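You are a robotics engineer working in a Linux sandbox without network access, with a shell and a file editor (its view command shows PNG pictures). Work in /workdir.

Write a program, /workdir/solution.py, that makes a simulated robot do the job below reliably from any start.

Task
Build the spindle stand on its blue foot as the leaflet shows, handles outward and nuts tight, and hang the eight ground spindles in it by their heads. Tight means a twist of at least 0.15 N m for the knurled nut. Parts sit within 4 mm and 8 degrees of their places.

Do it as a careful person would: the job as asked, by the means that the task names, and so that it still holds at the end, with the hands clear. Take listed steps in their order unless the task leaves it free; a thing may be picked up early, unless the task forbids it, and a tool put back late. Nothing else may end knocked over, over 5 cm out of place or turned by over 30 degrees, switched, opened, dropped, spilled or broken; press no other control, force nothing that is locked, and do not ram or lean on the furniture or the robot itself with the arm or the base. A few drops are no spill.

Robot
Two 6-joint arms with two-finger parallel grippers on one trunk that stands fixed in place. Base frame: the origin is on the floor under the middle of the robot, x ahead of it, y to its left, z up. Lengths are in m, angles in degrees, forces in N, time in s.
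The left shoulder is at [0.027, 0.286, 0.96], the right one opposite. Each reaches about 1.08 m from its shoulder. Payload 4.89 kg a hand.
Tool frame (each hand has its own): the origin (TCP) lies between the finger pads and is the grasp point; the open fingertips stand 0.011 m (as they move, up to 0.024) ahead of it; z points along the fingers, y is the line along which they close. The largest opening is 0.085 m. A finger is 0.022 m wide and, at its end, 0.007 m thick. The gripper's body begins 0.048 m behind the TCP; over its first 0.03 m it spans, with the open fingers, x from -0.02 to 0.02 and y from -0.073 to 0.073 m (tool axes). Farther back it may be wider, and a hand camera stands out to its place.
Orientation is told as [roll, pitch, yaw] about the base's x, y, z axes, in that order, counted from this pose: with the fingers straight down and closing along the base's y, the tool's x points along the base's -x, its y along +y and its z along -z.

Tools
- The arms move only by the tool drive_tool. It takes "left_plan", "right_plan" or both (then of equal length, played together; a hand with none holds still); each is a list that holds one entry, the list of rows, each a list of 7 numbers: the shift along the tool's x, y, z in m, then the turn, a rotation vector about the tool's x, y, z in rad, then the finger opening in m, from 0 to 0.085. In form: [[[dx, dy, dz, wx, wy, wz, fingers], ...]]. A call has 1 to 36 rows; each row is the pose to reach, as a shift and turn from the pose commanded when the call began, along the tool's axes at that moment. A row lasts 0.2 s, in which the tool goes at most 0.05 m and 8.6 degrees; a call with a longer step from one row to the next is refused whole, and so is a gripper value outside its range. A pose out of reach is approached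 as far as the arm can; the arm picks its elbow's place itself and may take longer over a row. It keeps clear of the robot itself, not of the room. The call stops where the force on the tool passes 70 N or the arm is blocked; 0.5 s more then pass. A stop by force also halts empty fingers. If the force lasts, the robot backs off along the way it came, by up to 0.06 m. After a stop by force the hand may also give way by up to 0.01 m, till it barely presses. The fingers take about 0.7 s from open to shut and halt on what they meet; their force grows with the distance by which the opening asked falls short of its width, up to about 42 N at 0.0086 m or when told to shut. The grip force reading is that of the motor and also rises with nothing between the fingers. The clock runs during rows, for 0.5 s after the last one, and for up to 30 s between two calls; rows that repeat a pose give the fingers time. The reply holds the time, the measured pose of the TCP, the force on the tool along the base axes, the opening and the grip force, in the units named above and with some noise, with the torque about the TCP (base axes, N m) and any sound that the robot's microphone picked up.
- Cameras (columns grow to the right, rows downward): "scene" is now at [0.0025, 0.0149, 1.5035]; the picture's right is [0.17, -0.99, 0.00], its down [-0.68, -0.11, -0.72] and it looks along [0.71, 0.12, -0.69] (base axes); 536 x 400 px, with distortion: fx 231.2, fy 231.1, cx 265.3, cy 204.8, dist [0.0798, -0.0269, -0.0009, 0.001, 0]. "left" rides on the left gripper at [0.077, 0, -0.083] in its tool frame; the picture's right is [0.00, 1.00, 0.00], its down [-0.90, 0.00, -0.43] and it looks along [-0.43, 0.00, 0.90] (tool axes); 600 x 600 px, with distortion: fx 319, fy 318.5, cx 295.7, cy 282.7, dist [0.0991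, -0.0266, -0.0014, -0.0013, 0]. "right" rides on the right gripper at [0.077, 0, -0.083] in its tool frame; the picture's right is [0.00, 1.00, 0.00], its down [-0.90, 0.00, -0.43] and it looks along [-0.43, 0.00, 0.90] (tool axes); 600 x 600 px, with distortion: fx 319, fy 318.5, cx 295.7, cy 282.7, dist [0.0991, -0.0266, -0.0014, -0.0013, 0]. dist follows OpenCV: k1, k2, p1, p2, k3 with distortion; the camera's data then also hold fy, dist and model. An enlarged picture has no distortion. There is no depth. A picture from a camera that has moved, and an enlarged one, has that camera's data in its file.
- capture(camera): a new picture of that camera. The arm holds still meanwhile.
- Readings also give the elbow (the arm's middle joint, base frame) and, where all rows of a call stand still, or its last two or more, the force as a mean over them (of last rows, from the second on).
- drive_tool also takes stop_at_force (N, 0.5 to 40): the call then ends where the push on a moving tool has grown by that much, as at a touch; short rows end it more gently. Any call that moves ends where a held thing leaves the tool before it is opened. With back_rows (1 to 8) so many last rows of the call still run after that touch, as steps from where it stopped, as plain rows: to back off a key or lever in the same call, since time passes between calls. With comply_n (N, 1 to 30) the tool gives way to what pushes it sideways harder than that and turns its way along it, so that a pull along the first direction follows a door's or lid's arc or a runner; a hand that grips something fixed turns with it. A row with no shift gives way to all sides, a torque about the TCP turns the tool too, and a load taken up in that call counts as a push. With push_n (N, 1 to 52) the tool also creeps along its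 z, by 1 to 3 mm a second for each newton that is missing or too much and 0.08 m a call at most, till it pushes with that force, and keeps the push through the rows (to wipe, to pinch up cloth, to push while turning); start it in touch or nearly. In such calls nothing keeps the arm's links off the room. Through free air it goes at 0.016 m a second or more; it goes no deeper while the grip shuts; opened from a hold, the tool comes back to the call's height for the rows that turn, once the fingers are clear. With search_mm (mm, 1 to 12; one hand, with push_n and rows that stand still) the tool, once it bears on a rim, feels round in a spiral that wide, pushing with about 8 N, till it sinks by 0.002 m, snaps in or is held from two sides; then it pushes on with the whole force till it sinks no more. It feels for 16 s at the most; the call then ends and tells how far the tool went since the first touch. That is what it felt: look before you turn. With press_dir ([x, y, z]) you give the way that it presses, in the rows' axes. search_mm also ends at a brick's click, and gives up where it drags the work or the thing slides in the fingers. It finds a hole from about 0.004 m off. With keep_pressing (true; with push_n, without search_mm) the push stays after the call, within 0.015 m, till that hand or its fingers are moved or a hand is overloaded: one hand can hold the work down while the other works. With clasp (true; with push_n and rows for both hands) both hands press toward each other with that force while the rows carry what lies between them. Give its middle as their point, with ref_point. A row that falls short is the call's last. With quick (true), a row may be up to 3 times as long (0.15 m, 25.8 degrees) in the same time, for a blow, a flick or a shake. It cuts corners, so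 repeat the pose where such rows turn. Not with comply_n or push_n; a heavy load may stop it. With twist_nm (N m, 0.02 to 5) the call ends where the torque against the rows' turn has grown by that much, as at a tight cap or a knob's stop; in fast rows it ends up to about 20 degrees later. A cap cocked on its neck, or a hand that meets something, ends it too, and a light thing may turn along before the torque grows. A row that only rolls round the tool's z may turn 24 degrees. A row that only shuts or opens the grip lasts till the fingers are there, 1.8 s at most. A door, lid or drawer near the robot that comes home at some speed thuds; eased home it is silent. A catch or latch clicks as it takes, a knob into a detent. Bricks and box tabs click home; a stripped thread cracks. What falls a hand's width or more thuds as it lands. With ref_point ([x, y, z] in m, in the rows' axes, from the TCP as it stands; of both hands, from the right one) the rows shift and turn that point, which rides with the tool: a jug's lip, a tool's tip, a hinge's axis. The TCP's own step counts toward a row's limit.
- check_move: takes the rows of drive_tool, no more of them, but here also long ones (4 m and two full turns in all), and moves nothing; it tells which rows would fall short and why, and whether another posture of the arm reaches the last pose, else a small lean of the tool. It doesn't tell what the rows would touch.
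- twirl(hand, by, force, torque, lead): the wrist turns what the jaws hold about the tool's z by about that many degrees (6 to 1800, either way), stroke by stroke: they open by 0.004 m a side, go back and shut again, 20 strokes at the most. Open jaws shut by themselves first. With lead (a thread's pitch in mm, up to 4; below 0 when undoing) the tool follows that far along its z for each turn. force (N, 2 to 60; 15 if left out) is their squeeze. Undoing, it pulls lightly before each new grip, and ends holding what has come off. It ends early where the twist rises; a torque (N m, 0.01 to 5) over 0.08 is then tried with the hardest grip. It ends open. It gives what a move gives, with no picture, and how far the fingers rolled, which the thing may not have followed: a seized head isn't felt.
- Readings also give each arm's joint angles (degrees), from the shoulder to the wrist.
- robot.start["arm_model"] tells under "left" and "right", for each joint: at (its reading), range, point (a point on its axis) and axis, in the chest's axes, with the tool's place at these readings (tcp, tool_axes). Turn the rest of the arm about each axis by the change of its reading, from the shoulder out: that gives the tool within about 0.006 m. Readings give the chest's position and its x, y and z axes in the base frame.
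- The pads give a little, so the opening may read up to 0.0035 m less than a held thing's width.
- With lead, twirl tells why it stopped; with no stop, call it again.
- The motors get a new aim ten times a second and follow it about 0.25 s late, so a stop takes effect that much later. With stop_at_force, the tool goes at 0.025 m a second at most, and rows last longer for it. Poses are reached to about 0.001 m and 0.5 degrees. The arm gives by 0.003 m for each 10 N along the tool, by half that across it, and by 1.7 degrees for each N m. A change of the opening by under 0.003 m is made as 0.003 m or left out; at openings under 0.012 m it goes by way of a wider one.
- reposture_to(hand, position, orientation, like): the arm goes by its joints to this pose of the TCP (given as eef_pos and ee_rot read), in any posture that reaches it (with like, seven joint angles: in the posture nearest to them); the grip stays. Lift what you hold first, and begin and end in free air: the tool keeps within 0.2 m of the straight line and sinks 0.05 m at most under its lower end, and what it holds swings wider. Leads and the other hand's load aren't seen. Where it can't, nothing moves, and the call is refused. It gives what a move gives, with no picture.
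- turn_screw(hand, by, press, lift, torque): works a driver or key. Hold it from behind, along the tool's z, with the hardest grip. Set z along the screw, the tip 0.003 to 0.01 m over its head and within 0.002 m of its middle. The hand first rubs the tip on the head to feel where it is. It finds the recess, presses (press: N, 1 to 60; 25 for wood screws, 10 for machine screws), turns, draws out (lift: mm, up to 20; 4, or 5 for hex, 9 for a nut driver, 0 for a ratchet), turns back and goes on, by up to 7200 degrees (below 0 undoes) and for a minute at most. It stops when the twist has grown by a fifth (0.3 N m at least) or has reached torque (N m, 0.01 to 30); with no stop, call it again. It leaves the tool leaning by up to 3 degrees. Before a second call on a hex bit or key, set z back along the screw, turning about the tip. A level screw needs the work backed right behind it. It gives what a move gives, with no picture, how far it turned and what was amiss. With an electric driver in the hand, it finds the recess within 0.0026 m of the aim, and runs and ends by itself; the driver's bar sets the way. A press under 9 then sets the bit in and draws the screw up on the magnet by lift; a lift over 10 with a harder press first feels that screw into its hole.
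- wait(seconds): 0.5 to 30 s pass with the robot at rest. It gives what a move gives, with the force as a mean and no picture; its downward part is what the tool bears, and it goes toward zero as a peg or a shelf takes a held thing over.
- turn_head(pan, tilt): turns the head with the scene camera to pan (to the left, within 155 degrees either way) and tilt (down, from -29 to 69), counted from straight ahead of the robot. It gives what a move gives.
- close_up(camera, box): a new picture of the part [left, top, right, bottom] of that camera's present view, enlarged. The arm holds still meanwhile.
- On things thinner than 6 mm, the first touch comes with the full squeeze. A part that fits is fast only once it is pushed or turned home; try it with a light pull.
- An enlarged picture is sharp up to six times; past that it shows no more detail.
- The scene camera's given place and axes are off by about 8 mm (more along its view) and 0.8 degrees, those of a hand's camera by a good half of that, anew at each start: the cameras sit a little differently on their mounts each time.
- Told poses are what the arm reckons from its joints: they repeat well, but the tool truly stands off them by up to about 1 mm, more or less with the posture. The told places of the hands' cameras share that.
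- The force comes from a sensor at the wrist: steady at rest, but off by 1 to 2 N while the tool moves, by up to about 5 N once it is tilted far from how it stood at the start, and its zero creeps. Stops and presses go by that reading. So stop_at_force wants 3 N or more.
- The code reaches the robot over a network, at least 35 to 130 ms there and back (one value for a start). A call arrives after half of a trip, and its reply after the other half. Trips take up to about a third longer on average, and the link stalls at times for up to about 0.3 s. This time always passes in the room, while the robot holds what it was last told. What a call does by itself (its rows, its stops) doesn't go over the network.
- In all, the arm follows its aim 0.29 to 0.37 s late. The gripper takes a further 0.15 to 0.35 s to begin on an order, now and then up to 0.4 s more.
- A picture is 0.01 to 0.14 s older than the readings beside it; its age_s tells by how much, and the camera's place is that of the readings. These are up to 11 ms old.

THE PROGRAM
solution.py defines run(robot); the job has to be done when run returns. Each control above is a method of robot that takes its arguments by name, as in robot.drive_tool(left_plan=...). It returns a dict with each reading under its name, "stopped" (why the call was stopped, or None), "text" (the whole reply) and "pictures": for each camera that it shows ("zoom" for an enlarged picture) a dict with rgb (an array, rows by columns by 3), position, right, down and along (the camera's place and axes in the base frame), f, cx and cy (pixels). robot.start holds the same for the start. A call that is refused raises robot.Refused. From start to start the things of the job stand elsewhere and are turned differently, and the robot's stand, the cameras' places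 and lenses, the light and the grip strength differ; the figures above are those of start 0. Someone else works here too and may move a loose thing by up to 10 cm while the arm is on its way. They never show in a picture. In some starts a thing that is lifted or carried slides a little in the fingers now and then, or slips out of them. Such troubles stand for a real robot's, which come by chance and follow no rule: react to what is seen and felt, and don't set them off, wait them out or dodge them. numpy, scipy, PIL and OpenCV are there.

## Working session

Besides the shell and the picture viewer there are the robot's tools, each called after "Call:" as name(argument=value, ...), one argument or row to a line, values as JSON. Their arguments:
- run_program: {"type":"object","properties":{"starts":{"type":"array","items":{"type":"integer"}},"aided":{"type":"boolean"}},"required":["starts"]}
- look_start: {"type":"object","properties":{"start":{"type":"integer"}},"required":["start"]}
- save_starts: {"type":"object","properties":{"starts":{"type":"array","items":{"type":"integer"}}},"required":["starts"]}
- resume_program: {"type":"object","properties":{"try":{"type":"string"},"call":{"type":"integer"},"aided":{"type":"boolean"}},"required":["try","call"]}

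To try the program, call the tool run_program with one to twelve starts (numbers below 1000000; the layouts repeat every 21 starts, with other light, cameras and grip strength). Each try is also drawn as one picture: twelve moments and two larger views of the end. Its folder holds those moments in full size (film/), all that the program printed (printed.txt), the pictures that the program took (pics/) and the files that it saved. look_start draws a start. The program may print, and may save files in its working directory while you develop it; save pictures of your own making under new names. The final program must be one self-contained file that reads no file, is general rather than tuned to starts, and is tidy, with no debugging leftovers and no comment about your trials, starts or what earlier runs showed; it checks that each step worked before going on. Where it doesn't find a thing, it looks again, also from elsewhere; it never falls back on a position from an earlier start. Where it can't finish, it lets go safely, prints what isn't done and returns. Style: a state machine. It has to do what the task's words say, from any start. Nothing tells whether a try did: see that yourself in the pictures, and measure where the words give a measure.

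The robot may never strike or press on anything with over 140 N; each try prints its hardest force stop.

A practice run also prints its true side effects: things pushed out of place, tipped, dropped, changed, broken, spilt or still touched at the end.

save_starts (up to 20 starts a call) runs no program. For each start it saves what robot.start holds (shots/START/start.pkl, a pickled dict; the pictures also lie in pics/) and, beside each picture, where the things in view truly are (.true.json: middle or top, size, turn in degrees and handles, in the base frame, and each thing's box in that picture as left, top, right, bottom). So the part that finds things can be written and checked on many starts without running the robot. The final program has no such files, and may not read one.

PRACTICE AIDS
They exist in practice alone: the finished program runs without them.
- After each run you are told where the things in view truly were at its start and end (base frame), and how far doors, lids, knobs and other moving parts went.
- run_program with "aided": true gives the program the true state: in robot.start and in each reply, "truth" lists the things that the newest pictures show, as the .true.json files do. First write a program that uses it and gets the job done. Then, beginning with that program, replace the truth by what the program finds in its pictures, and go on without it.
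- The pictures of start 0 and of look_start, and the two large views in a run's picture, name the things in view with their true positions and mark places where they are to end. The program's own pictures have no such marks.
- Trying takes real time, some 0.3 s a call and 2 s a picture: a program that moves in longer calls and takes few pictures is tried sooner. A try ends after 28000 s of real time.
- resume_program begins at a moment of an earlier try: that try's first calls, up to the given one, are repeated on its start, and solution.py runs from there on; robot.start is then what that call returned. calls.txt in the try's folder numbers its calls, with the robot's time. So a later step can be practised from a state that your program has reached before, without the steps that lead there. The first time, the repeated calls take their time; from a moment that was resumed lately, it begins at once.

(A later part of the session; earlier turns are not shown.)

```bash
cd /workdir; cat src/90_job.py src/64_plate.py
```

```text
# ---------------------------------------------------------------- the state machine

MOST_SETBACKS, MOST_TURNINGS = 7, 4


class State(Enum):
    SURVEY = auto()
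    PLACE_FOOT = auto()
    CALIBRATE_RIGHT = auto()
    FETCH_LEG = auto()
    PICK_UP_LEG = auto()
    SEAT_LEG = auto()
    FETCH_PLATE = auto()
    SEAT_PLATE = auto()
    FETCH_HANDLE = auto()
    SEAT_HANDLE = auto()
    FIND_NUT = auto()
    TURN_NUT = auto()
    FETCH_NUT = auto()
    SET_NUT = auto()
    TIGHTEN_NUT = auto()
    FETCH_SPINDLE = auto()
    PICK_UP_SPINDLE = auto()
    PASS_SPINDLE = auto()
    HANG_SPINDLE = auto()
    RECOVER = auto()
    INSPECT = auto()
    GIVE_UP = auto()
    FINISH = auto()
    END = auto()


# The states that begin with a part in a hand: which hand, and how wide the part is there.
CARRYING = {State.SEAT_LEG: ("left", LEG_SIDE), State.SEAT_PLATE: ("left", PLATE_THICKNESS),
            State.SEAT_HANDLE: ("left", BAR_WIDTH), State.SET_NUT: ("left", NUT_WIDTH),
            State.PASS_SPINDLE: ("right", SHANK_WIDTH), State.HANG_SPINDLE: ("left", HEAD_WIDTH)}


class Job:
    """Each state is a method that does one step, checks it, and returns the next state."""

    def __init__(self, bench):
        self.bench = bench
        self.state = State.SURVEY
        self.failures, self.turnings = [], 0
        self.least_lacking = np.inf
        self.foot_placed = self.right_calibrated = self.legs_found = False
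        self.held = self.end = self.nut = self.nut_near = self.turner = None

    def run(self):
        while self.state is not State.END:
            checkpoint(self)
            try:
                self.state = getattr(self, self.state.name.lower())()
            except Exception as setback:
                note(setback if isinstance(setback, Setback) else __import__("traceback").format_exc())
                print(f"{self.state.name}: {setback}")
                self.state = self.after_setback()

    def after_setback(self):
        if self.state in (State.GIVE_UP, State.FINISH):
            return State.END
        self.failures.append(self.failures[-1] if self.state is State.RECOVER else self.state)
        self.turnings = 0
        return State.RECOVER if len(self.failures) <= MOST_SETBACKS else State.GIVE_UP

    def left_to_do(self):
        """The steps in the leaflet's order, each with its first state and how many parts it still lacks."""
        bench = self.bench
        return [(State.PLACE_FOOT, "foot", int(not self.foot_placed)),
                (State.FETCH_LEG, "leg", len(CORNERS) - len(bench.legs_in)),
                (State.FETCH_PLATE, "plate", int(not bench.plate_on)),
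                (State.FETCH_HANDLE, "handle", len(HANDLE_ENDS) - len(bench.handles_on)),
                (State.TIGHTEN_NUT, "tightening", len(bench.nuts_on) - len(bench.nuts_tight)),
                (State.FIND_NUT, "nut", len(CORNERS) - len(bench.nuts_on)),
                (State.FETCH_SPINDLE, "spindle", len(HOLES) - len(bench.spindles_in))]

    def next_step(self):
        steps = [(state, count) for state, _, count in self.left_to_do() if count]
        lacking = sum(count for _, count in steps)
        if lacking < self.least_lacking:
            self.least_lacking, self.failures, self.turnings = lacking, [], 0
            self.bench.left.failed_grasps, self.bench.right.failed_grasps = [], []
        if self.foot_placed and not self.right_calibrated:
            return State.CALIBRATE_RIGHT
        return steps[0][0] if steps else State.INSPECT

    def count_turning(self, name):
        self.turnings += 1
        if self.turnings > MOST_TURNINGS:
            raise Setback(f"the {name} would not come to lie as it should")

    # -- getting ready

    def survey(self):
        bench = self.bench
        bench.call_up(bench.left)
        bench.find_foot()
        bench.call_up(bench.right)
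        bench.find_rack()
        bench.standing_legs = [bench.rack @ slot for slot in LEG_SLOTS]
        bench.stand = bench.calibrate(bench.call_up(bench.left))
        return self.next_step()

    def place_foot(self):
        bench = self.bench
        bench.call_up(bench.left)
        measure_foot(bench)
        pivot, goal = place_for_foot(bench, [bench.view(bench.left, bench.stand(-FOOT_HEIGHT * Z) - 0.03 * X, 0.45)])
        for _ in range(4):
            if norm(bench.stand.p - goal.p) < 0.012 and abs(wrap(bench.stand.yaw - goal.yaw)) < 6:
                self.foot_placed = True
                return self.next_step()
            slide_foot(bench, pivot, goal)
            measure_foot(bench)
        raise Setback("the foot would not go to its place")

    def calibrate_right(self):
        self.bench.calibrate(self.bench.call_up(self.bench.right))
        self.right_calibrated = True
        return self.next_step()

    # -- the leaflet's steps

    def fetch_leg(self):
        bench = self.bench
        bench.call_up(bench.left)
        if not self.legs_found:
            find_legs(bench)
            self.legs_found = True
            if len(bench.standing_legs) + len(bench.legs_in) < len(CORNERS):
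                return State.PICK_UP_LEG
        if not bench.standing_legs:
            raise Setback("no leg was found")
        self.held = fetch_leg(bench)
        return State.SEAT_LEG

    def pick_up_leg(self):
        """Take a leg that lies about; where it lies badly, lay it down elsewhere first."""
        leg = find_rod(self.bench, LEG)
        if leg is None:
            return State.FETCH_LEG
        self.held = fetch_lying_leg(self.bench, leg)
        if self.held is not None:
            return State.SEAT_LEG
        self.count_turning("leg")
        move_rod(self.bench, LEG, leg)
        return State.PICK_UP_LEG

    def seat_leg(self):
        corner = first_missing(range(len(CORNERS)), self.bench.legs_in)
        seat_leg(self.bench, self.held, corner)
        self.bench.legs_in.append(corner)
        return self.next_step()

    def fetch_plate(self):
        self.bench.call_up(self.bench.left)
        self.held = fetch_plate(self.bench)
        return State.SEAT_PLATE

    def seat_plate(self):
        seat_plate(self.bench, self.held)
        self.bench.plate_on = True
        return self.next_step()

    def fetch_handle(self):
        self.bench.call_up(self.bench.left)
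        self.held, self.end = fetch_handle(self.bench)
        return State.SEAT_HANDLE

    def seat_handle(self):
        seat_handle(self.bench, self.held, self.end)
        self.bench.handles_on.append(self.end)
        return self.next_step()

    def find_nut(self):
        bench = self.bench
        if self.nut_near is None:
            survey_nuts(bench)
            bench.loose_nuts.sort(key=lambda nut: nut.p[1])
            self.nut_near = bench.loose_nuts.pop().p
        near, self.nut_near = self.nut_near, None
        self.turner = bench.call_up(bench.nearer_arm(near))
        self.nut = measure_nut(bench, self.turner, near)
        upright = standing_flat(bench, self.turner, self.nut)
        if upright is None or screwing_grasp(bench, upright) is None:
            return State.TURN_NUT
        self.nut = upright
        return State.FETCH_NUT

    def turn_nut(self):
        self.count_turning("nut")
        self.nut_near = turn_nut(self.bench, self.turner, self.nut)
        return State.FIND_NUT

    def fetch_nut(self):
        self.bench.call_up(self.bench.left)
        self.held = fetch_nut(self.bench, self.nut)
        return State.SET_NUT

    def set_nut(self):
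        corner = first_missing(range(len(CORNERS)), self.bench.nuts_on)
        set_nut(self.bench, self.held, corner)
        self.bench.nuts_on.append(corner)
        return State.TIGHTEN_NUT

    def tighten_nut(self):
        corner = first_missing(self.bench.nuts_on[::-1], self.bench.nuts_tight)
        tighten_nut(self.bench, corner)
        self.bench.nuts_tight.append(corner)
        return self.next_step()

    def fetch_spindle(self):
        bench = self.bench
        bench.go(bench.left, Pose(bench.stand([-0.02, -0.05, 0.3]), tool_axes()))
        find_spindles(bench)
        astray = len(bench.racked_spindles) + len(bench.spindles_in) < len(HOLES)
        # After setbacks, a spindle that lies about and the next one in the rack are tried by turns.
        if not bench.racked_spindles or astray and len(self.failures) % 2:
            return State.PICK_UP_SPINDLE
        self.held = fetch_spindle(bench)
        return State.PASS_SPINDLE

    def pick_up_spindle(self):
        """Take a spindle that lies about; where it lies badly, lay it into the rack first."""
        spindle = find_rod(self.bench, SPINDLE)
        if spindle is None:
            raise Setback("a spindle was not found")
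        self.held = fetch_lying_spindle(self.bench, spindle)
        if self.held is not None:
            return State.PASS_SPINDLE
        self.count_turning("spindle")
        move_rod(self.bench, SPINDLE, spindle)
        return State.FETCH_SPINDLE

    def pass_spindle(self):
        self.held = pass_spindle(self.bench, self.held)
        return State.HANG_SPINDLE

    def hang_spindle(self):
        hole = first_missing(range(len(HOLES)), self.bench.spindles_in)
        hang_spindle(self.bench, self.held, hole)
        self.bench.spindles_in.append(hole)
        return self.next_step()

    # -- checks, setbacks and the end

    def inspect(self):
        """Look the finished stand over."""
        review_stand(self.bench, self.bench.call_up(self.bench.left))
        if self.next_step() is not State.INSPECT:
            raise Setback("a part is not in its place")
        return State.FINISH

    def empty_hand(self, arm):
        """Lay down what a hand carries: a leg or a spindle where it can be taken again, else where it came from."""
        bench, failed = self.bench, self.failures[-1]
        if arm.opening or arm.width < 0.003 or failed in (State.PLACE_FOOT, State.TIGHTEN_NUT):
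            return
        if norm(arm.pose.p - arm.last_grasp.p) > 0.01:
            bench.clear(arm, keep_hold=True)
            rod = {State.SEAT_LEG: LEG, State.HANG_SPINDLE: SPINDLE}.get(failed)
            try:
                set_down(bench, arm, resting_pose(bench, arm, rod, self.held) if rod else arm.last_grasp)
            except Setback:
                bench.put_down(arm)

    def free_hands(self, carrier=None):
        """Raise both hands out of the work, an open one first and out of the way; only the carrier keeps its part."""
        first, second = sorted((self.bench.left, self.bench.right), key=lambda arm: arm.opening == 0)
        for arm in (first, second):
            if arm is not carrier:
                self.empty_hand(arm)
            self.bench.clear(arm, keep_hold=arm is carrier)
            if arm is first and second.opening == 0 and norm(first.pose.p - second.pose.p) < 0.35:
                self.bench.park(first)

    def recover(self):
        """Get the hands clear, look at the stand again, and go on from what is found."""
        bench, failed, self.legs_found = self.bench, self.failures[-1], False
        side, width = CARRYING.get(failed, (None, 0.0))
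        carrier = getattr(bench, side) if side and holds(getattr(bench, side), width) else None
        if self.failures.count(failed) % 2 == 0:
            carrier = None
        self.free_hands(carrier)
        if failed is State.SURVEY:
            return State.SURVEY
        if not self.right_calibrated:
            bench.call_up(bench.left)
            measure_foot(bench)
            return State.PLACE_FOOT
        if carrier is None:
            bench.call_up(bench.right)
            bench.find_rack()
            review_stand(bench, bench.call_up(bench.left))
            return self.next_step()
        if carrier is bench.left:
            bench.stand_aside(carrier)
            locate_stand(bench, bench.right)
            bench.park(bench.right)
        return failed

    def give_up(self):
        print("Not done:", ", ".join(f"{count} x {name}" for _, name, count in self.left_to_do() if count) or "the last check")
        self.free_hands()
        return State.FINISH

    def finish(self):
        for arm in (self.bench.left, self.bench.right):
            self.bench.clear(arm)
            self.bench.park(arm)
        return State.END


def run(robot):
    Job(Bench(robot)).run()


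# ---------------------------------------------------------------- step 3: the plate

PLATE_CORNERS = box_corners(0.108, 0.064, -PLATE_THICKNESS, 0.0)
PINCH_PLAY, TIPPING = 0.007, 0.052


def find_plate(bench):
    """Look for the plate, first where it is laid out, and measure it from several sides."""
    arm = bench.left
    for place in ([-0.33, 0.12, 0], [-0.05, 0.05, 0], [-0.3, -0.1, 0]):
        for wide in bench.views(arm, bench.stand(place), 0.4):
            views, patches = [wide], [patch_of(wide, is_yellow, 25)]
            if patches[0] is None:
                continue
            near = wide.at_height(np.argwhere(patches[0]).mean(0)[::-1], bench.top + 0.04)
            for view in bench.views(arm, near, 0.3, FROM_THE_FRONT[::-1]):
                views, patches = views + [view], patches + [patch_of(view, is_yellow, 25)]
                guess = fit_patches(views, patches, PLATE_CORNERS) if len(views) > 2 else None
                plate, share = best_fit(views, plate_shape, [guess], leeway(0.002, 0.002, 0.003, 1.5, 1, 1))
                if share > 0.5:
                    return plate
    raise Setback("the plate was not found")


def pinch(slant, bite, roll, play=0.0):
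    """The hand's pose astride an edge, in a frame on the edge's lower side with y into the plate; and its opening."""
    forward, upward = about(X, -slant) @ Y, about(X, -slant) @ Z
    opening = (PLATE_THICKNESS - bite * forward[2]) / forward[1] + play
    place = (bite - fingertip_lead(opening)) * forward + (opening / 2 - min(play, 0.0015)) * upward
    return Pose(place, tool_axes(90, 90 - slant, roll)), opening


def over_studs(bench, stand, held):
    """The pose of the plate over the studs, turned so that the left hand can hold it there; or None."""
    overs = [stand @ Pose((STUD_TIP + PLATE_THICKNESS + 0.008) * Z, about(Z, turn)) for turn in (0, 180)]
    for over in sorted(overs, key=lambda over: norm((over @ held.inverse()).p - bench.left.base)):
        hands = [(over @ held.inverse()).shifted(-down * Z) for down in (0.0, 0.04)]
        if bench.allows(bench.left, *hands) and room(hands, 0.03, bench.tall_things()).min() > 0.003:
            return over
    return None


def plate_pinch(bench, plate):
    """The plainest pinch for which there is room: its edge in the plate's frame, and its slant, bite and roll."""
    arm, choices = bench.left, []
    edges = [Pose(about(Z, turn) @ [aside, -half, -PLATE_THICKNESS], about(Z, turn))
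             for turn, half in ((0, 0.064), (90, 0.108), (180, 0.064), (270, 0.108))
             for aside in (0.0, 0.03, -0.03, 0.05, -0.05, 0.068, -0.068) if abs(aside) + half < 0.14]
    for edge, slant, bite, roll in product(edges, range(0, 56, 5), (0.018, 0.013), (90, -90)):
        hold, opening = pinch(slant, bite, roll, PINCH_PLAY)
        grasp = plate @ edge @ hold
        wanted = np.interp((plate @ edge).p[2] - bench.top, [0.04, 0.1], [45, 0])
        cost = abs(90 - angle_between(grasp.R[:, 2], -Z) - wanted) / 25 + 25 * norm(edge.p) - 150 * bite + 0.2 * (roll < 0)
        if grasp.R[2, 2] < 0.05 and not arm.failed_at(grasp):
            choices.append((cost, grasp, opening, edge, (slant, bite, roll)))
    things = bench.all_things(arm)
    for cost, grasp, opening, edge, (slant, bite, roll) in sorted(choices, key=lambda choice: choice[0]):
        way_in = [grasp.shifted(-back * grasp.R[:, 2]) for back in (0.0, 0.02, 0.05)]
        tipped, held = tipping(plate, edge, slant, bite, roll)
        if (room([*way_in, tipped[-1]], opening, things).min() > 0.001 and bench.allows(arm, grasp, way_in[-1], tipped[-1])
                and over_studs(bench, bench.stand, held) is not None):
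            note("pinch", edge.p, slant, bite, roll, grasp.R[:, 2])
            return edge, (slant, bite, roll)
    raise Setback("there is no way to take hold of the plate")


def tipping(plate, edge, slant, bite, roll):
    """The hand's way as the pinched edge rises and the plate tips into the fingers; and the plate's pose in the hand."""
    across = -2 * (edge.p @ edge.R[:, 1]) - 0.009
    turns = [about(X, -np.degrees(TIPPING / across) * slant / 45 * t) for t in np.arange(1, 11) / 10]
    way = [plate @ edge @ Pose(across * (Y - turn @ Y), turn) @ pinch(slant * (1 - t), bite, roll)[0]
           for turn, t in zip(turns, np.arange(1, 11) / 10)]
    return way, (edge @ pinch(0, bite, roll)[0]).inverse()


def fetch_plate(bench):
    """Pinch an edge of the plate from a slant and tip it up into the fingers; returns its pose in the hand."""
    arm, plate = bench.left, find_plate(bench)
    if bench.rails is None and plate.tilt < 2 and abs(plate.p[2] - PLATE_THICKNESS - RAIL_HEIGHT - bench.top) < 0.003:
        bench.rails = Pose(plate.p, about(Z, wrap(plate.yaw + 90, 180) - 90))
    edge, how = plate_pinch(bench, plate)
    hold, opening = pinch(*how, PINCH_PLAY)
    before, near = (hold @ Pose([0, 0, -back]) for back in (0.047, 0.017))
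    bench.go(arm, plate @ edge @ before, opening)
    seen, share = follow([arm.look()], plate_shape, plate, 0, 0, leeway(0.001, 0.001, 0.001, yaw=0.5))
    note("plate close", (seen.p - plate.p) * 1e3, share)
    if share < 0.4:
        raise Setback("the plate is no longer where it was")
    met = arm.play([seen @ edge @ near.shifted(-0.003 * Z), seen @ edge @ hold], stop_at_force=7)
    if met or arm.grip(0) < PLATE_THICKNESS - 0.002:
        note("met", (arm.pose.p - (seen @ edge @ hold).p) * 1e3, arm.width, arm.force)
        arm.failed_grasps.append(seen @ edge @ hold)
        arm.opening = opening
        arm.move(seen @ edge @ before, step=0.01)
        raise Setback("the fingers could not take hold")
    way, held = tipping(seen, edge, *how)
    arm.play(way)
    note("tipped", arm.width, arm.force, arm.reading("wrist_torque"))
    arm.last_grasp = arm.pose
    arm.load = held(np.array(list(product(np.linspace(-0.105, 0.105, 7), (-0.06, 0.0, 0.06), (-0.003,)))))
    raised = way[-1].turned(swing((way[-1] @ held).R[:, 2], Z) * (seen.tilt < 25)).shifted(0.02 * Z)
    arm.move(raised if bench.allows(arm, raised) else way[-1].shifted(0.03 * Z), step=0.004)
    note("lifted", arm.width, arm.force, arm.reading("wrist_torque"))
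    check_hold(arm, PLATE_THICKNESS, "plate")
    return held


def seat_plate(bench, held):
    """Lower the plate over the four studs, guided by the right camera."""
    arm, eye = bench.left, bench.right
    middle = bench.stand(PLATE_TOP * Z)
    views = [bench.view(eye, middle, 0.3, lean=20, turn=turn) for turn in (-10, 35)]
    stand, share = follow(views, foot_with(bench.legs_in), bench.stand, 0.006, 1, leeway(0.002, 0.002, 0.001, yaw=1))
    note("stand by right", stand.p, stand.yaw, share)
    if share < 0.5:
        raise Setback("the stand is no longer where it was")
    over = over_studs(bench, stand, held)
    if over is None:
        raise Setback("the hand cannot bring the plate over the studs")
    bench.go(arm, over @ held.inverse())
    for _ in range(6):
        check_hold(arm, PLATE_THICKNESS, "plate")
        view = eye.look()
        plate = scan([view], plate_shape, arm.pose @ held, 0.012, 4, 0.005)
        plate, share = follow([view], plate_shape, plate, 0, 0, leeway(0.002, 0.002, 0.003, 2, 2, 2))
        held = arm.pose.inverse() @ plate
        miss = max(norm(level(plate(corner) - over(corner))) for corner in CORNERS)
        note("plate in hand", (plate.p - over.p) * 1e3, plate.yaw - over.yaw, plate.tilt, share, miss)
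        if miss > 0.001 or plate.tilt > 0.7:
            arm.settle(over @ held.inverse(), held.p, within=0.0004)
            continue
        arm.shift(-0.041 * Z, step=0.005, stop_at_force=8)
        note("lowered", ((arm.pose @ held).p - stand.p) * 1e3, arm.force, arm.reading("wrist_torque"))
        if (arm.pose @ held).p[2] < stand.p[2] + STUD_TIP - 0.008:
            break
        arm.move(over @ held.inverse(), step=0.01)
    else:
        raise Setback("the plate would not go over the studs")
    arm.grip(0.03)
    arm.shift(-0.05 * arm.pose.R[:, 2])
    place = stand @ Pose(PLATE_TOP * Z)
    plate, share = follow([eye.look()], plate_shape, place, 0, 0, leeway(0.002, 0.002, 0.003, 2, 2, 2))
    note("plate seated", (plate.p - place.p) * 1e3, plate.tilt, share)
    if share < 0.45 or norm(plate.p - place.p) > 0.004 or plate.tilt > 2:
        raise Setback("the plate does not lie on the legs")
```

```bash
cd /workdir; cat src/60_foot.py src/66_handles.py src/80_review.py; cat dev/inject.py; cat dev/x3.py; cat dev/tail.py | head -80
```

```text
# ---------------------------------------------------------------- step 1: the foot


def plate_hold(stand):
    """Where the left hand will have to be to set the plate on a stand at this pose."""
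    return Pose(stand([0, -0.05, PLATE_TOP]), tool_axes(stand.yaw + 90, 90, 90))


def in_reach(bench, stand):
    """Whether the left hand can do all the steps on a stand at this pose."""
    places = [*(CORNERS + 0.2 * Z), *(HOLES + 0.29 * Z)]
    above = [Pose(stand(place), tool_axes(stand.yaw + 90)) for place in places]
    return abs(wrap(stand.yaw + 90)) < 25 and bench.left.reaches(plate_hold(stand), *above)


def place_for_foot(bench, views):
    """A free spot to turn the foot on, and the pose between the boards in which to build on it."""
    def taken(rgb):
        red, blue, _ = tints(rgb)
        return is_wood(rgb) | is_green(rgb) | is_yellow(rgb) | ((blue > 0.1) & (red > -0.15))

    plan = Plan(at_height(bench.rack([0, 0.3, 0]), bench.top + BOARD_HEIGHT), 0.32, 0.004)
    under_foot = (np.abs(bench.stand.inverse()(plan.points))[..., :2] < [0.135, 0.09]).all(-1)
    filled = ((plan.votes(views, taken) > 0) & ~under_foot).astype(np.uint8)
    filled = cv2.morphologyEx(filled, cv2.MORPH_OPEN, np.ones((3, 3), np.uint8))
    free = cv2.distanceTransform(1 - filled, cv2.DIST_L2, 5) * plan.cell
    ahead = plan.points[..., 0] - bench.rack.p[0]
    aside = plan.points[..., 1] - plan.points[..., 1].mean()
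    worth = np.minimum(free, 0.17) - 0.3 * np.abs(ahead) - 0.05 * np.abs(aside)
    pivot = plan.points.reshape(-1, 3)[worth.argmax()]
    for forward, yaw in product(np.arange(0.02, 0.1, 0.01), (-90, -82)):
        x = min(bench.rack.p[0] - 0.02, 0.72) + forward
        row = np.abs(plan.points[:, 0, 0] - x).argmin()
        y = plan.points[row, (np.minimum(free[row], 0.18) - 0.3 * np.abs(plan.points[row, :, 1] - pivot[1])).argmax(), 1]
        goal = Pose([x, y, bench.stand.p[2]], about(Z, yaw))
        if in_reach(bench, goal.shifted(-0.012 * X)):
            return at_height(pivot, goal.p[2]), goal
    raise Setback("there is no place for the foot within reach")


def slide_foot(bench, pivot, goal):
    """Take the foot by a socket and walk it to the goal, turning it on the way at `pivot`.

    The fingers cannot twist it against its friction outright, so it is kept gliding to and fro
    along the line from the socket to its middle, which takes no twist.
    """
    arm, foot = bench.left, bench.stand
    turn = wrap(goal.yaw - foot.yaw, 180)
    if abs(turn) < 20:
        pivot = (foot.p + goal.p) / 2
    stations = [(foot.p, 0.0), (pivot, 0.0), (pivot, turn), (goal.p, turn)]
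    way = []
    for (p, a), (q, b) in zip(stations, stations[1:]):
        steps = int(np.ceil(max(norm(q - p) / 0.007, abs(b - a) / 4, 1)))
        way += [Pose(p + (q - p) * t, about(Z, foot.yaw + a + (b - a) * t)) for t in np.arange(1, steps + 1) / steps]

    def merit(hold):
        poses = [pose @ hold for pose in [foot] + way[::-max(len(way) // 5, 1)]]
        postures = [arm.posture(pose) for pose in poses + [poses[0].shifted(0.08 * Z)]]
        if any(q is None for q in postures) or np.ptp([q[5] for q in postures]) > np.pi:
            return -np.inf
        gap = room([pose.shifted(0.03 * Z) for pose in poses], 0.05, bench.tall_things()).min()
        return min(gap, 0.03) - 0.004 * abs(postures[0][5]) - 0.02 * norm(poses[0].p - arm.base)

    holds = [Pose(corner + 0.007 * Z, tool_axes(head)) for corner in CORNERS for head in (0, 90, 180, 270)]
    hold = max(holds, key=merit)
    if merit(hold) == -np.inf:
        raise Setback("the foot is out of reach")
    bench.go(arm, (foot @ hold).shifted(0.035 * Z), 0.05)
    socket = foot @ Pose(level(hold.p))
    seen, share = follow([arm.look()], socket_shape, socket, 0.006, 0, leeway(0.003, 0.003))
    if share < 0.5:
        raise Setback("the foot is no longer where it was")
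    take(arm, (foot @ hold).shifted(seen.p - socket.p), 0.035, 0.024)
    held = foot.inverse() @ arm.pose
    strokes = [pose @ Pose(0.011 * (-1) ** k * unit(level(held.p))) for k, pose in enumerate(way)] + way[-1:]
    stopped = arm.play([pose @ held for pose in strokes for _ in range(2)])
    note("slid", arm.width, arm.reading("wrist_torque"))
    bench.stand = arm.pose @ held.inverse()
    arm.grip(0.038)
    arm.shift(0.06 * Z)
    if stopped:
        raise Setback("the foot stuck")


def measure_foot(bench):
    """Look at the bare foot again; keeps its pose with x to the robot's right."""
    for view in bench.views(bench.left, bench.stand.p, 0.27):
        foot = bench.foot_in(view, bench.stand.p, 0.3)
        if foot is not None:
            foot = refine([view], foot_with([]), Pose(at_height(foot.p, bench.top + FOOT_HEIGHT), about(Z, foot.yaw)),
                          leeway(0.003, 0.003, yaw=2))
            bench.stand = Pose(foot.p, about(Z, wrap(foot.yaw + 90, 180) - 90))
            return
    raise Setback("the foot was lost from view")


# ---------------------------------------------------------------- step 4: the handles

HANDLE_CORNERS = np.vstack([box_corners(0.009, 0.062, -BAR_HEIGHT, 0.0),
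                            [(x, side * y, -0.005) for x, y in ((0.0375, 0.022), (0.034, 0.0305)) for side in (-1, 1)]])


def handle_in(bench, view, near, half):
    """The rough pose of a loose handle that a picture shows on the bench or on the plate, or None."""
    for end in bench.handles_on:
        view.hide(handle_place(bench.stand, end)(1.1 * HANDLE_CORNERS + 0.004 * np.sign(HANDLE_CORNERS + 0.005 * Z)))
    fits = [find_flat([view], is_green, HANDLE_BOXES, at_height(near, height + 0.007), half, 0.002, np.arange(0, 360, 6), 0.008)
            for height in (bench.top + BOARD_HEIGHT, bench.stand.p[2] + PLATE_TOP)]
    pose, score = max(fits, key=lambda fit: fit[1])
    note("handle", pose.p, pose.yaw, [round(fit[1], 2) for fit in fits])
    return pose.shifted(0.003 * Z) if score > 0.35 else None


def handle_guesses(views, flat):
    """Rough poses of a handle: by its outline, and at some tilts from the place where it would lie flat."""
    yield fit_patches(views, [patch_of(view, is_green, near=flat.p) for view in views], HANDLE_CORNERS)
    for roll, pitch in ((0, 0), (12, 0), (-12, 0), (0, 15), (0, -15)):
        yield scan(views[::-1], handle_shape, displaced(flat, leeway(roll=roll, pitch=pitch)), 0.006, 4, 0.009)


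def find_handle(bench):
    """Find a handle that is not in its place, and measure it from several sides."""
    arm = bench.left
    for place in ([-0.33, 0.0, 0], [0.0, 0.0, 0], [-0.5, 0.0, 0]):
        target = at_height(bench.stand(place), bench.top)
        for wide in bench.views(arm, target, 0.38):
            flat, views = handle_in(bench, wide, target, 0.33), []
            for view in bench.views(arm, flat.p, 0.27, ((25, -40, 1), (0, 0, 1), (25, 40, 1))) if flat else []:
                views.append(view)
                flat = handle_in(bench, view, flat.p, 0.17) or flat
                guesses = handle_guesses(views, flat) if len(views) > 1 else []
                handle, share = best_fit(views, handle_shape, guesses, leeway(0.003, 0.003, 0.003, 6, 8, 3))
                if share > (0.7 if len(views) == 2 else 0.55):
                    return handle
    raise Setback("no handle was found")


def handle_place(stand, end):
    """The pose of the handle at one end (1 or -1) of the stand, its loop outward."""
    return stand @ Pose([0.095 * end, 0, HANDLE_TOP], about(Z, 90 - 90 * end))


def handle_grasp(bench, handle):
    """The plainest grasp on a handle's bar that has room and suits a free end of the stand.

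    Returns the grasp, the opening for it, the handle's pose in the hand once the jaws
    have turned it square with them, and that end.
    """
    arm, ends = bench.left, [end for end in HANDLE_ENDS if end not in bench.handles_on]
    ways = sorted(product((90, -90), range(-45, 46, 15), (0, 0.02, -0.02, 0.035, -0.035), range(-14, 15, 7)),
                  key=lambda way: abs(way[1]) / 20 + abs(way[2]) / 0.02 + abs(way[3]) / 6)
    for margin, (head, lean, aside, twist) in product((0.01, 0.001), ways):
        axes = tool_axes(head, lean)
        corner = fingertip_lead(BAR_WIDTH) * axes[:, 2] - 0.011 * abs(axes[2, 0]) * Z
        hold = Pose(aside * Y + (0.0015 - BAR_HEIGHT) * Z - corner, axes)
        grasp = handle @ hold.turned(np.radians(twist) * Z, aside * Y)
        opening = BAR_WIDTH + 0.011 + 0.022 * np.sin(np.radians(abs(twist)))
        way_in = [grasp.shifted(-back * grasp.R[:, 2]) for back in (0.004, 0.03, 0.06, 0.09)]
        if (arm.failed_at(grasp) or room(way_in, opening, bench.tall_things()).min() < margin
                or room(way_in, opening, bench.all_things(arm)).min() < 0.0003 or not bench.allows(arm, *way_in[::3])):
            continue
        for end in ends:
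            places = [(handle_place(bench.stand, end) @ hold).turned(np.radians(slack) * Z) for slack in (-3, 3)]
            if bench.allows(arm, *places, places[0].shifted(0.06 * Z)):
                note("handle grasp", head, lean, aside, twist, end)
                return grasp, opening, hold.inverse(), end
    raise Setback("there is no way to take hold of the handle")


def fetch_handle(bench):
    """Take a handle by its bar; returns its pose in the hand and the end of the stand that it is for."""
    arm, handle = bench.left, find_handle(bench)
    grasp, opening, held, end = handle_grasp(bench, handle)
    bench.go(arm, grasp.shifted(-0.03 * grasp.R[:, 2]), opening)
    seen, share = follow([arm.look()], handle_shape, handle, 0, 0, leeway(0.001, 0.001, yaw=1))
    note("handle close", (seen.p - handle.p) * 1e3, share)
    if share < 0.4:
        raise Setback("the handle is no longer where it was")
    take(arm, seen @ handle.inverse() @ grasp, 0.03, BAR_WIDTH, slack=0.005)
    arm.load = held(np.array(list(product((0.0, 0.033), np.linspace(-0.058, 0.058, 5), (-0.005,)))))
    lift(arm, 0.03 * unit(Z - arm.pose.R[:, 2]), "handle")
    return held, end


def seat_handle(bench, held, end):
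    """Lower the handle in the hand over the two studs at one end of the stand."""
    arm = bench.left
    above = STUD_TIP - PLATE_TOP + 0.005

    def hand_over():
        return handle_place(bench.stand, end).shifted(above * Z) @ held.inverse()

    bench.go(arm, hand_over())
    for _ in range(6):
        check_hold(arm, BAR_WIDTH, "handle")
        view = arm.look()
        bench.follow_plate(view)
        handle, share = follow([view], handle_shape, arm.pose @ held, 0.006, 1, leeway(0.002, 0.002, 0.002, 3, 1, 1))
        note("handle in hand", (handle.p - (arm.pose @ held).p) * 1e3, handle.tilt, share)
        held = arm.pose.inverse() @ handle
        arm.settle(hand_over(), held.p, within=0.0004)
        arm.shift(-(above + 0.003) * Z, step=0.005, stop_at_force=6)
        height = ((arm.pose @ held).p - handle_place(bench.stand, end).p)[2]
        note("lowered", ((arm.pose @ held).p - handle_place(bench.stand, end).p) * 1e3, arm.force, arm.reading("wrist_torque"))
        if height < 0.012:
            break
        arm.move(hand_over(), step=0.01)
    else:
        raise Setback("the handle would not go over the studs")
    arm.grip(0.03)
    arm.shift(0.05 * Z)
    place = handle_place(bench.stand, end)
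    handle, share = follow([arm.look()], handle_shape, place, 0, 0, leeway(0.001, 0.001, 0.002, 2, 2, 1))
    note("handle seated", (handle.p - place.p) * 1e3, handle.tilt, share)
    if share < 0.4 or norm(handle.p - place.p) > 0.003:
        raise Setback("the handle does not lie on the plate")


# ---------------------------------------------------------------- looking over the stand


def stand_by_plate(bench, view):
    """The stand's pose if a picture shows the plate lying on its legs, else None."""
    middle, shape = bench.stand(PLATE_TOP * Z), plate_with(bench.handles_on, bench.spindles_in)
    plate, score = find_flat([view], is_yellow, [(0.0, 0.0, 0.085, 0.064)], middle, 0.2, 0.004,
                             bench.stand.yaw + np.arange(-90, 90, 3), 0.012)
    plate, share = follow([view], shape, plate, 0.027, 3, leeway(0.002, 0.002, yaw=1))
    note("stand by yellow", score, plate.p, plate.yaw, share)
    return plate @ Pose(-PLATE_TOP * Z) if score > 0.5 and share > 0.42 else None


def locate_stand(bench, arm):
    """Find the stand again, wherever it has got to, and see whether the plate lies on it."""
    for view in bench.views(arm, bench.stand(0.06 * Z), 0.33, FROM_THE_FRONT + FROM_ALL_ROUND):
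        stand = stand_by_plate(bench, view) if len(bench.legs_in) == len(CORNERS) else None
        if stand is not None:
            bench.stand, bench.plate_on = stand, True
            return
        foot = None if bench.plate_on else bench.foot_in(view, bench.stand.p, 0.3)
        if foot is not None:
            bench.stand = Pose(at_height(foot.p, bench.stand.p[2]), about(Z, foot.yaw))
            return
    raise Setback("the stand was not found")


def sits(views, shape, place):
    """Whether the pictures show a part in its place."""
    pose, share = follow(views, shape, place, 0, 0, leeway(0.0005, 0.0005, 0.002))
    note("  sits", shape.__name__, (pose.p - place.p) * 1e3, share)
    return share > 0.55 and norm(pose.p - place.p) < 0.0035


def review_legs(bench, arm):
    """Take stock of the legs that stand in their sockets."""
    views = [bench.view(arm, bench.stand(0.06 * Z), 0.3, lean=lean, turn=turn) for lean, turn in ((20, -25), (35, 25))]
    bench.legs_in = [k for k in range(len(CORNERS)) if sits(views, leg_shape, bench.stand @ leg_place(k))]


def parts_at_end(bench, view, end):
    """The parts that a picture shows in their places at one end of the plate."""
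    plate = bench.stand @ Pose(PLATE_TOP * Z)
    plate = follow([view], plate_with(bench.handles_on, bench.spindles_in), plate, 0.005, 0, leeway(0.002, 0.002))[0]
    stand = plate @ Pose(-PLATE_TOP * Z)
    marks = handle_place(stand, end)([[x, y, z] for x, z in ((-0.005, 0), (0.005, 0), (0.0335, -0.003))
                                      for y in np.linspace(-0.02, 0.02, 7)])
    found = {("handle", end)} if is_green(sample(view.image, view.project(marks))).mean() > 0.85 else set()
    found |= {("nut", k) for k, corner in enumerate(CORNERS)
              if corner[0] * end > 0 and nut_on_stud(view, nut_seat(stand, k)) is not None}
    return found | {("spindle", k) for k, hole in enumerate(HOLES)
                    if hole[0] * end > 0 and hangs(view, stand(hole + PLATE_TOP * Z))}


def review_top(bench, arm):
    """Take stock of the parts on the plate; one that seems to be missing is looked for from other sides."""
    expected = {*product(["handle"], bench.handles_on), *product(["nut"], bench.nuts_on),
                *product(["spindle"], bench.spindles_in)}
    found = set()
    for lean, turn in ((0, 0), (20, 35), (20, -35)):
        for end in HANDLE_ENDS:
            bench.visit(arm, bench.stand([0.06 * end, 0, PLATE_TOP]), 0.22, lean=lean, turn=turn)
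            view = arm.look_at(bench.stand([[x * end, y, HANDLE_TOP] for x in (0, 0.135) for y in (-0.065, 0.065)]))
            found |= parts_at_end(bench, view, end)
        if expected <= found:
            break
    bench.handles_on, bench.nuts_on, bench.spindles_in = (sorted(k for name, k in found if name == kind)
                                                          for kind in ("handle", "nut", "spindle"))
    bench.nuts_tight = [k for k in bench.nuts_on if k in bench.nuts_tight]


def review_stand(bench, arm):
    """Take stock of the parts that are in their places."""
    locate_stand(bench, arm)
    if bench.plate_on:
        review_top(bench, arm)
    elif len(bench.legs_in) < len(CORNERS):
        review_legs(bench, arm)
    note("review", bench.legs_in, bench.plate_on, bench.handles_on, bench.nuts_on, bench.nuts_tight, bench.spindles_in)
# ---- injected drops (development only)
START = int(os.getcwd().split('start')[-1]) if 'start' in os.getcwd() else 0
INJ = dict(side=None, rows=0)
_drive = Arm.drive
def inj_drive(self, poses, origin=None, **options):
    moving = any(norm(p.p - self.pose.p) > 0.002 for p in poses)
    if INJ['side'] == self.side and self.opening == 0 and self.width > 0.004 and moving:
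        if INJ['rows'] < len(poses) or 'stop_at_force' in options:
            k = min(INJ['rows'], len(poses) - 1) if 'stop_at_force' not in options else 0
            INJ['side'] = None
            use = poses[:k + 2] if 'stop_at_force' not in options else [self.pose] * 2
            use = use + use[-1:] * 2
            plan = self.plan(use, origin or self.pose)
            for row in plan[self.side + '_plan'][0][k:]: row[6] = min(self.width + 0.022, 0.085)
            self.link.call('drive_tool', **plan)
            note('INJECTED', self.side, self.pose.p)
            self.opening = min(self.width, 0.085)
            self.link.call('wait', seconds=1.5)
            self.load = NO_LOAD
            raise Setback('injected drop')
        INJ['rows'] -= len(poses)
    return _drive(self, poses, origin, **options)
Arm.drive = inj_drive
def step(job):
    checkpoint(job)
    try: job.state = getattr(job, job.state.name.lower())()
    except Exception as e:
        if not isinstance(e, Setback): note(__import__('traceback').format_exc())
        print(f'{job.state.name}: {e}'); job.state = job.after_setback()
def until(job, *states):
    while job.state not in states + (State.END,): step(job)

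def quick_tighten(bench, corner):
    arm = bench.left
    bench.link.call("twirl", hand="left", by=200, force=15, torque=TIGHT, lead=1)
    arm.opening = arm.width
    arm.shift(0.04 * Z)
def quick():
    globals()['tighten_nut'] = quick_tighten
    real = nut_on_stud
    globals()['nut_on_stud'] = lambda view, seat: None if real(view, seat) is None else 0.0
def skip(*names):
    real = Job.left_to_do
    Job.left_to_do = lambda self: [(s, n, 0 if n in names else c) for s, n, c in real(self)]
def campaign(job, sched, most=1500):
    """sched: state -> list of None or (side, lo, hi), used up one per visit"""
    rng = np.random.default_rng(START); n0 = _rec.n
    while job.state is not State.END and _rec.n - n0 < most:
        todo = sched.get(job.state)
        if todo and INJ['side'] is None:
            t = todo.pop(0)
            if t: INJ.update(side=t[0], rows=int(rng.integers(t[1], t[2]))); note('ARMED', INJ)
        was = job.state; step(job)
        if job.state is State.RECOVER or was in (State.SEAT_LEG, State.SEAT_PLATE, State.SEAT_HANDLE, State.SET_NUT, State.PASS_SPINDLE, State.HANG_SPINDLE): INJ['side'] = None
    b = job.bench
    _b.print('RESULT', b.legs_in, b.plate_on, b.handles_on, b.nuts_on, b.spindles_in)
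def run(robot):
    job = Job(begin(robot)); S = State; L = 'left'; R = 'right'
    group = 'ABC'[START % 3]
    if group == 'A':
        skip('nut', 'spindle')
        campaign(job, {S.FETCH_LEG: [None, (L, 2, 24), None, None, (L, 8, 24)] if START % 2 else [(L, 8, 24), None, None, None, (L, 2, 24)], S.FETCH_PLATE: [(L, 12, 24)], S.FETCH_HANDLE: [(L, 5, 24)]}, 900)
    elif group == 'B':
        skip('spindle'); quick()
        campaign(job, {S.FETCH_PLATE: [(L, 18, 36)], S.FETCH_HANDLE: [None, (L, 5, 24)], S.SET_NUT: [(L, 9, 18), None, (L, 7, 16), None, (L, 4, 12)]}, 900)
    else:
        skip('nut')
        campaign(job, {S.FETCH_SPINDLE: [(R, 2, 18), None, None, None, None, (R, 5, 18)], S.HANG_SPINDLE: [None, (L, 2, 18), None, None, None, (L, 6, 20)]}, 900)

# ======== development only
import pickle, os, time as _time
np.set_printoptions(precision=4, suppress=True, linewidth=200)
Arm.force = property(lambda s: s.reading("force"))
class Recorder:
    def __init__(s, robot):
        s._r = robot; s.start = robot.start; s.Refused = robot.Refused; s.n = 0; s.log = []
        s._save('start', {}, robot.start)
    def _save(s, name, kw, r):
        r = dict(r); pics = {}
        for k, p in r.get('pictures', {}).items():
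            p = dict(p); f = f'i{s.n:04d}_{k}.png'; cv2.imwrite(f, p['rgb'][:, :, ::-1]); p['rgb'] = f; pics[k] = p
        r['pictures'] = pics
        with open('rec.pkl', 'ab') as f: pickle.dump((s.n, name, kw, r), f)
    def __getattr__(s, name):
        def f(**kw):
            try: r = getattr(s._r, name)(**kw)
            except s.Refused as e:
                with open('rec.pkl', 'ab') as g: pickle.dump((s.n, 'refused', kw, {'text': str(e)}), g)
                raise
            s.n += 1; s._save(name, kw, r)
            x = extra(r)
            if x and x != 'every row is in reach' and name not in ('close_up', 'twirl') and (not x.startswith('stopped in row') or '|' in x): print(f'   [{s.n} {name}]', x[:400])
            return r
        return f
def extra(r):
    skip = ('stops so far', 'left_', 'right_', 'clock', 'chest', 'head', 'left joints', 'right joints', 'pictures', 'truth', 'taken')
    return ' | '.join(l for l in r['text'].split('\n') if l and not l.startswith(skip))
def info(a, tag=''):
    l = a.link.readings; d = a.side
    print(f"{tag:12s}#{a.link.robot.n} t={l['clock']} p={l[d+'_eef_pos']} r={l[d+'_ee_rot']} F={l[d+'_force']} T={l[d+'_wrist_torque']} w={l[d+'_width']} g={l[d+'_gripper_force']}", 'STOP' if l['stopped'] else '')
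def truth(link, name):
    return [(t['centre'], t['yaw'], t['tilt']) for t in link.readings.get('truth') or [] if name in t['name']]
def records(folder):
    out = []
    with open(f'/workdir/runs/{folder}/rec.pkl', 'rb') as f:
        while True:
            try: out.append(pickle.load(f))
            except EOFError: return out
def with_pics(folder, r):
    r = dict(r); r['pictures'] = {k: dict(p, rgb=cv2.imread(f'/workdir/runs/{folder}/' + p['rgb'])[:, :, ::-1].copy()) for k, p in r['pictures'].items()}
    return r
class Resumed:
    def __init__(s, robot, folder):
        s._r = robot; s.now = robot.start; s.start = with_pics(folder, records(folder)[0][3]); s.Refused = robot.Refused
    def __getattr__(s, n): return getattr(s._r, n)
def resumed(robot, folder, n):
    r = Resumed(robot, folder); rec = Recorder(r); rec.n = n; link = Link(rec); link.readings.update(r.now)
    return link
_rec = None
import builtins as _b
_LOG = None if os.getcwd() == '/workdir' else 'log.txt'
def print(*a, **k):
    if _LOG is None: return _b.print(*a)
    with open(_LOG, 'a') as f: _b.print(*a, file=f)
    if a and isinstance(a[0], str) and (a[0].split(':')[0] in State.__members__ or a[0].startswith('Not done') or 'left the tool' in str(a[-1])): _b.print(f'#{_rec.n}', ' '.join(map(str, a))[:110])
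def note(*a):
    print(f'#{_rec.n if _rec else 0}', *[round(x, 4) if isinstance(x, float) else x for x in a])
def begin(robot):
    global _rec
    _rec = Recorder(robot); return Bench(_rec)
def save(bench, name):
    d = {k: v for k, v in vars(bench).items() if k not in ('link', 'left', 'right')}
    enc = lambda v: ('P', v.p, v.R) if isinstance(v, Pose) else [enc(x) for x in v] if isinstance(v, list) else v
    d = {k: enc(v) for k, v in d.items()}
    pickle.dump((_rec.n, d, [(a.mount, a.gains, a.opening, a.top) for a in (bench.left, bench.right)]), open(f'state_{name}.pkl', 'wb'))
    print('SAVED', name, _rec.n)
def restore(robot, folder, name):
    global _rec
    n, d, arms = pickle.load(open(f'/workdir/runs/{folder}/state_{name}.pkl', 'rb'))
    r = Resumed(robot, folder); _rec = Recorder(r); _rec.n = n; b = Bench(_rec); b.link.readings.update(r.now)
    dec = lambda v: Pose(v[1], v[2]) if isinstance(v, tuple) and len(v) == 3 and isinstance(v[0], str) else [dec(x) for x in v] if isinstance(v, list) else v
    for k, v in d.items():
        if k != 'top': setattr(b, k, dec(v))
    for a, s in zip((b.left, b.right), arms): a.mount, a.gains, a.opening, a.top = (*s, 0.74)[:4]
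    return b
def _enc(v): return ('P', v.p, v.R) if isinstance(v, Pose) else ('S', v.name) if isinstance(v, State) else [_enc(x) for x in v] if isinstance(v, list) else v
def _dec(v):
    if isinstance(v, tuple) and len(v) and isinstance(v[0], str): return Pose(v[1], v[2]) if v[0] == 'P' else State[v[1]]
```

View /workdir/start0/pics/000_scene.png

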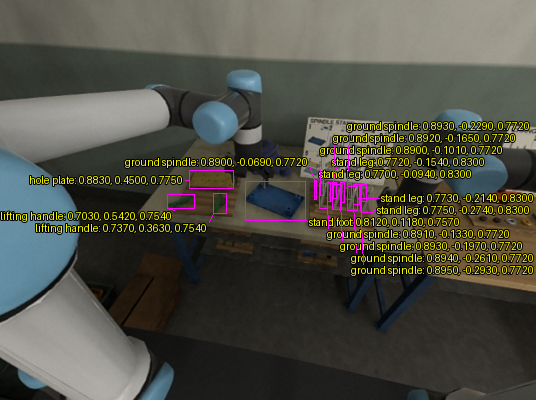

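```bash
cd /workdir; cat dev/dl.py; cat dev/off.py; sed -n 80,140p dev/tail.py; cat dev/build.sh; cat dev/all.py dev/quick.py
```

```text
exec(open('dev/off.py').read())
import re
for f in sorted(glob.glob('runs/0[1-9]*_start*')):
    f=f.split('/')[1]
    if f<sys.argv[1] or not os.path.exists(f'runs/{f}/log.txt'): continue
    st=None; L=open(f'runs/{f}/log.txt').read().split('\n')
    for i,l in enumerate(L):
        if l.startswith('=='): st=l.split()[2]
        m=re.match(r'#(\d+) the .*(left the tool|has left the hand)',l)
        if m:
            n=int(m[1]); R=[x for x in recs(f) if x[0]<=n and x[1]=='drive_tool']; k,name,kw,r=R[-1]
            side='left' if 'left_plan' in kw else 'right'
            row=re.search(r'row (\d+)',l)
            print(f,n,st,side,r[side+'_eef_pos'],'row',row and row[1],'of',len(kw[side+'_plan'][0]), 'end:',[x for x in L if x.startswith('Not done')])
"""offline helpers: exec the sources, load recorded views"""
import glob,sys,time
exec(''.join(open(f).read() for f in sorted(glob.glob('/workdir/src/*.py')))+open('/workdir/dev/tail.py').read())
_cache={}
def recs(folder):
    if folder not in _cache: _cache[folder]=records(folder)
    return _cache[folder]
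def view(folder,n,mount=np.zeros(6),side=None):
    acc={}
    for k,name,kw,r in recs(folder):
        acc.update(r)
        if k==n and r.get('pictures'):
            side=side or kw.get('camera'); r=with_pics(folder,acc)
            pic=r['pictures'].get('zoom') or r['pictures'][side]
            if side=='scene': v=View(pic)
            else:
                tool=Pose(r[side+'_eef_pos'],Rotation.from_euler('xyz',r[side+'_ee_rot'],degrees=True).as_matrix()@FINGERS_DOWN)
                v=View(pic,mount,1.0,tool,r[side+'_width'])
            v.reply=r; return v
def oldview(f,mount=np.zeros(6),side='left'):
    pic,r,_=pickle.load(open(f'/workdir/runs/{f}.pkl','rb'))
    tool=Pose(r[side+'_eef_pos'],Rotation.from_euler('xyz',r[side+'_ee_rot'],degrees=True).as_matrix()@FINGERS_DOWN)
    return View(pic,mount,1.0,tool,r[side+'_width'])
def draw(v,items=(),k=1,mask=False,gain=1.3,label=None):
    im=np.clip(v.image*gain,0,255).astype(np.uint8)
    if mask: im[cv2.morphologyEx(v.clear,cv2.MORPH_GRADIENT,np.ones((2,2),np.uint8))>0]=(0,255,255)
    im=cv2.resize(im,None,fx=k,fy=k,interpolation=cv2.INTER_CUBIC)
    for j,it in enumerate(items):
        P=seen_from(v,it[0],it[1]).placed(it[1]).points if isinstance(it,tuple) else np.reshape(it,(-1,3))
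        for u in np.clip(v.project(P),-1e3,1e4): cv2.circle(im,(int(round(((u[0]+.5)*k-.5)*16)),int(round(((u[1]+.5)*k-.5)*16))),16,[(255,0,0),(0,255,0),(255,0,255)][j%3],-1,cv2.LINE_AA,4)
    im=np.ascontiguousarray(im[::-1,::-1])
    if label: cv2.putText(im,str(label),(4,16),0,0.5,(255,255,255),1)
    return im
def show(ims,nc=3,S=None):
    S=S or max(max(i.shape[:2]) for i in ims); a=[]
    for im in ims:
        if im.ndim==2: im=np.dstack([im]*3)
        im=np.clip(im,0,255).astype(np.uint8); k=S/max(im.shape[:2])
        if k!=1: im=cv2.resize(im,None,fx=k,fy=k,interpolation=cv2.INTER_AREA if k<1 else cv2.INTER_CUBIC)
        c=np.zeros((S,S,3),np.uint8); c[:im.shape[0],:im.shape[1]]=im[:S,:S]; a.append(c)
    while len(a)%nc: a.append(np.zeros((S,S,3),np.uint8))
    cv2.imwrite('/workdir/pics/m.png',np.vstack([np.hstack(a[i:i+nc]) for i in range(0,len(a),nc)])[:,:,::-1])
M0=np.r_[np.array([-2.8112,3.3612,-6.7835])/1000,np.radians([0.3903,0.1759,0.4389])]
def crop(v,items,point,half=30,k=6,gain=1.5):
    im=draw(v,items,k=k,gain=gain); u=v.project(point); x,y=(im.shape[1]-u[0]*k,im.shape[0]-u[1]*k)
    return im[max(0,int(y-half*k)):int(y+half*k),max(0,int(x-half*k)):int(x+half*k)]
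def calls(folder,a,b,side='left'):
    for k,name,kw,r in recs(folder):
        if a<=k<=b:
            pl=[len(v[0]) for n,v in kw.items() if n.endswith('_plan')]
            sd=[n[:-5] for n in kw if n.endswith('_plan')]; sd=sd[0] if sd else side
            o={n:v for n,v in kw.items() if not n.endswith('_plan')}
            print(k,name,sd if pl else '',pl or '',o or '',*([r['clock'],r[sd+'_eef_pos'],r[sd+'_ee_rot'],'F',r[sd+'_force'],'w',r[sd+'_width'],r[sd+'_joint angles']] if sd+'_eef_pos' in r else []),extra(r)[:160] if name!='close_up' else '')
def truths(folder,a,b,word=''):
    for k,name,kw,r in recs(folder):
        if a<=k<=b and r.get('truth') and r.get('pictures'):
            print(k,[(t['name'].split()[-1],t['centre'],t['yaw'],t['tilt']) for t in r['truth'] if word in t['name']])
class FakeRobot:
    Refused=Exception
    def __init__(s,folder): s.start=with_pics(folder,recs(folder)[0][3])
def job_at(folder,n):
    b=Bench(FakeRobot(folder)); job=Job(b); load_state(job,folder,n)
    for k,name,kw,r in recs(folder):
        if k<=n and name!='refused': b.link.readings.update({a:v for a,v in r.items() if a!='pictures'})
    return job
def seen(folder,n):
    """the view of call n with the calibration known then"""
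    b=job_at(folder,n).bench; side=[kw['camera'] for k,name,kw,r in recs(folder) if k==n and 'camera' in kw][0]; a=getattr(b,side)
    v=view(folder,n,a.mount); v.image*=a.gains; return v
    if isinstance(v, tuple) and len(v) and isinstance(v[0], str): return Pose(v[1], v[2]) if v[0] == 'P' else State[v[1]]
    return [_dec(x) for x in v] if isinstance(v, list) else v
_t0 = _time.time()
def checkpoint(job):
    b = job.bench
    d = dict(job={k: _enc(v) for k, v in vars(job).items() if k not in ('bench','turner')}, extra=[(_enc(a.last_grasp), a.load, _enc(a.failed_grasps)) for a in (b.left, b.right)], turner=job.turner and job.turner.side,
             bench={k: _enc(v) for k, v in vars(b).items() if k not in ('link', 'left', 'right')},
             arms=[(a.mount, a.gains, a.opening, a.top) for a in (b.left, b.right)])
    with open('states.pkl', 'ab') as f: pickle.dump((_rec.n, d), f)
    print(f"== #{_rec.n} {job.state.name} t={b.link.readings['clock']:.0f} real={_time.time()-_t0:.0f} cpu={_time.process_time():.0f}", flush=True)
def states(folder):
    out = []
    with open(f'/workdir/runs/{folder}/states.pkl', 'rb') as f:
        while True:
            try: out.append(pickle.load(f))
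            except EOFError: return out
def load_state(job, folder, n):
    d = [d for k, d in states(folder) if k <= n][-1]; b = job.bench
    for k, v in d['job'].items(): setattr(job, k, _dec(v))
    for k, v in d['bench'].items(): setattr(b, k, _dec(v))
    for a, s in zip((b.left, b.right), d['arms']): a.mount, a.gains, a.opening, a.top = s
    for a, s in zip((b.left, b.right), d.get('extra', [])): a.last_grasp, a.load, a.failed_grasps = _dec(s[0]), s[1], _dec(s[2])
    job.turner = getattr(b, d.get('turner') or 'right')
    if 'failures' not in d['job']: job.failures = [job.failed] * job.setbacks
def resume_job(robot, folder, n):
    global _rec
    r = Resumed(robot, folder); _rec = Recorder(r); _rec.n = n; b = Bench(_rec); b.link.readings.update(r.now)
    job = Job(b); load_state(job, folder, n); return job
#!/bin/bash
cd /workdir; cat src/*.py dev/tail.py "$@" > solution.py; python3 -m py_compile solution.py
def run(robot):
    Job(begin(robot)).run()
def quick_tighten(bench, corner):
    arm = bench.left
    bench.link.call("twirl", hand="left", by=200, force=15, torque=TIGHT, lead=1)
    arm.opening = arm.width
    arm.shift(0.04 * Z)
def run(robot):
    globals()['tighten_nut'] = quick_tighten
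    real = nut_on_stud
    globals()['nut_on_stud'] = lambda view, seat: None if real(view, seat) is None else 0.0
    Job(begin(robot)).run()
```

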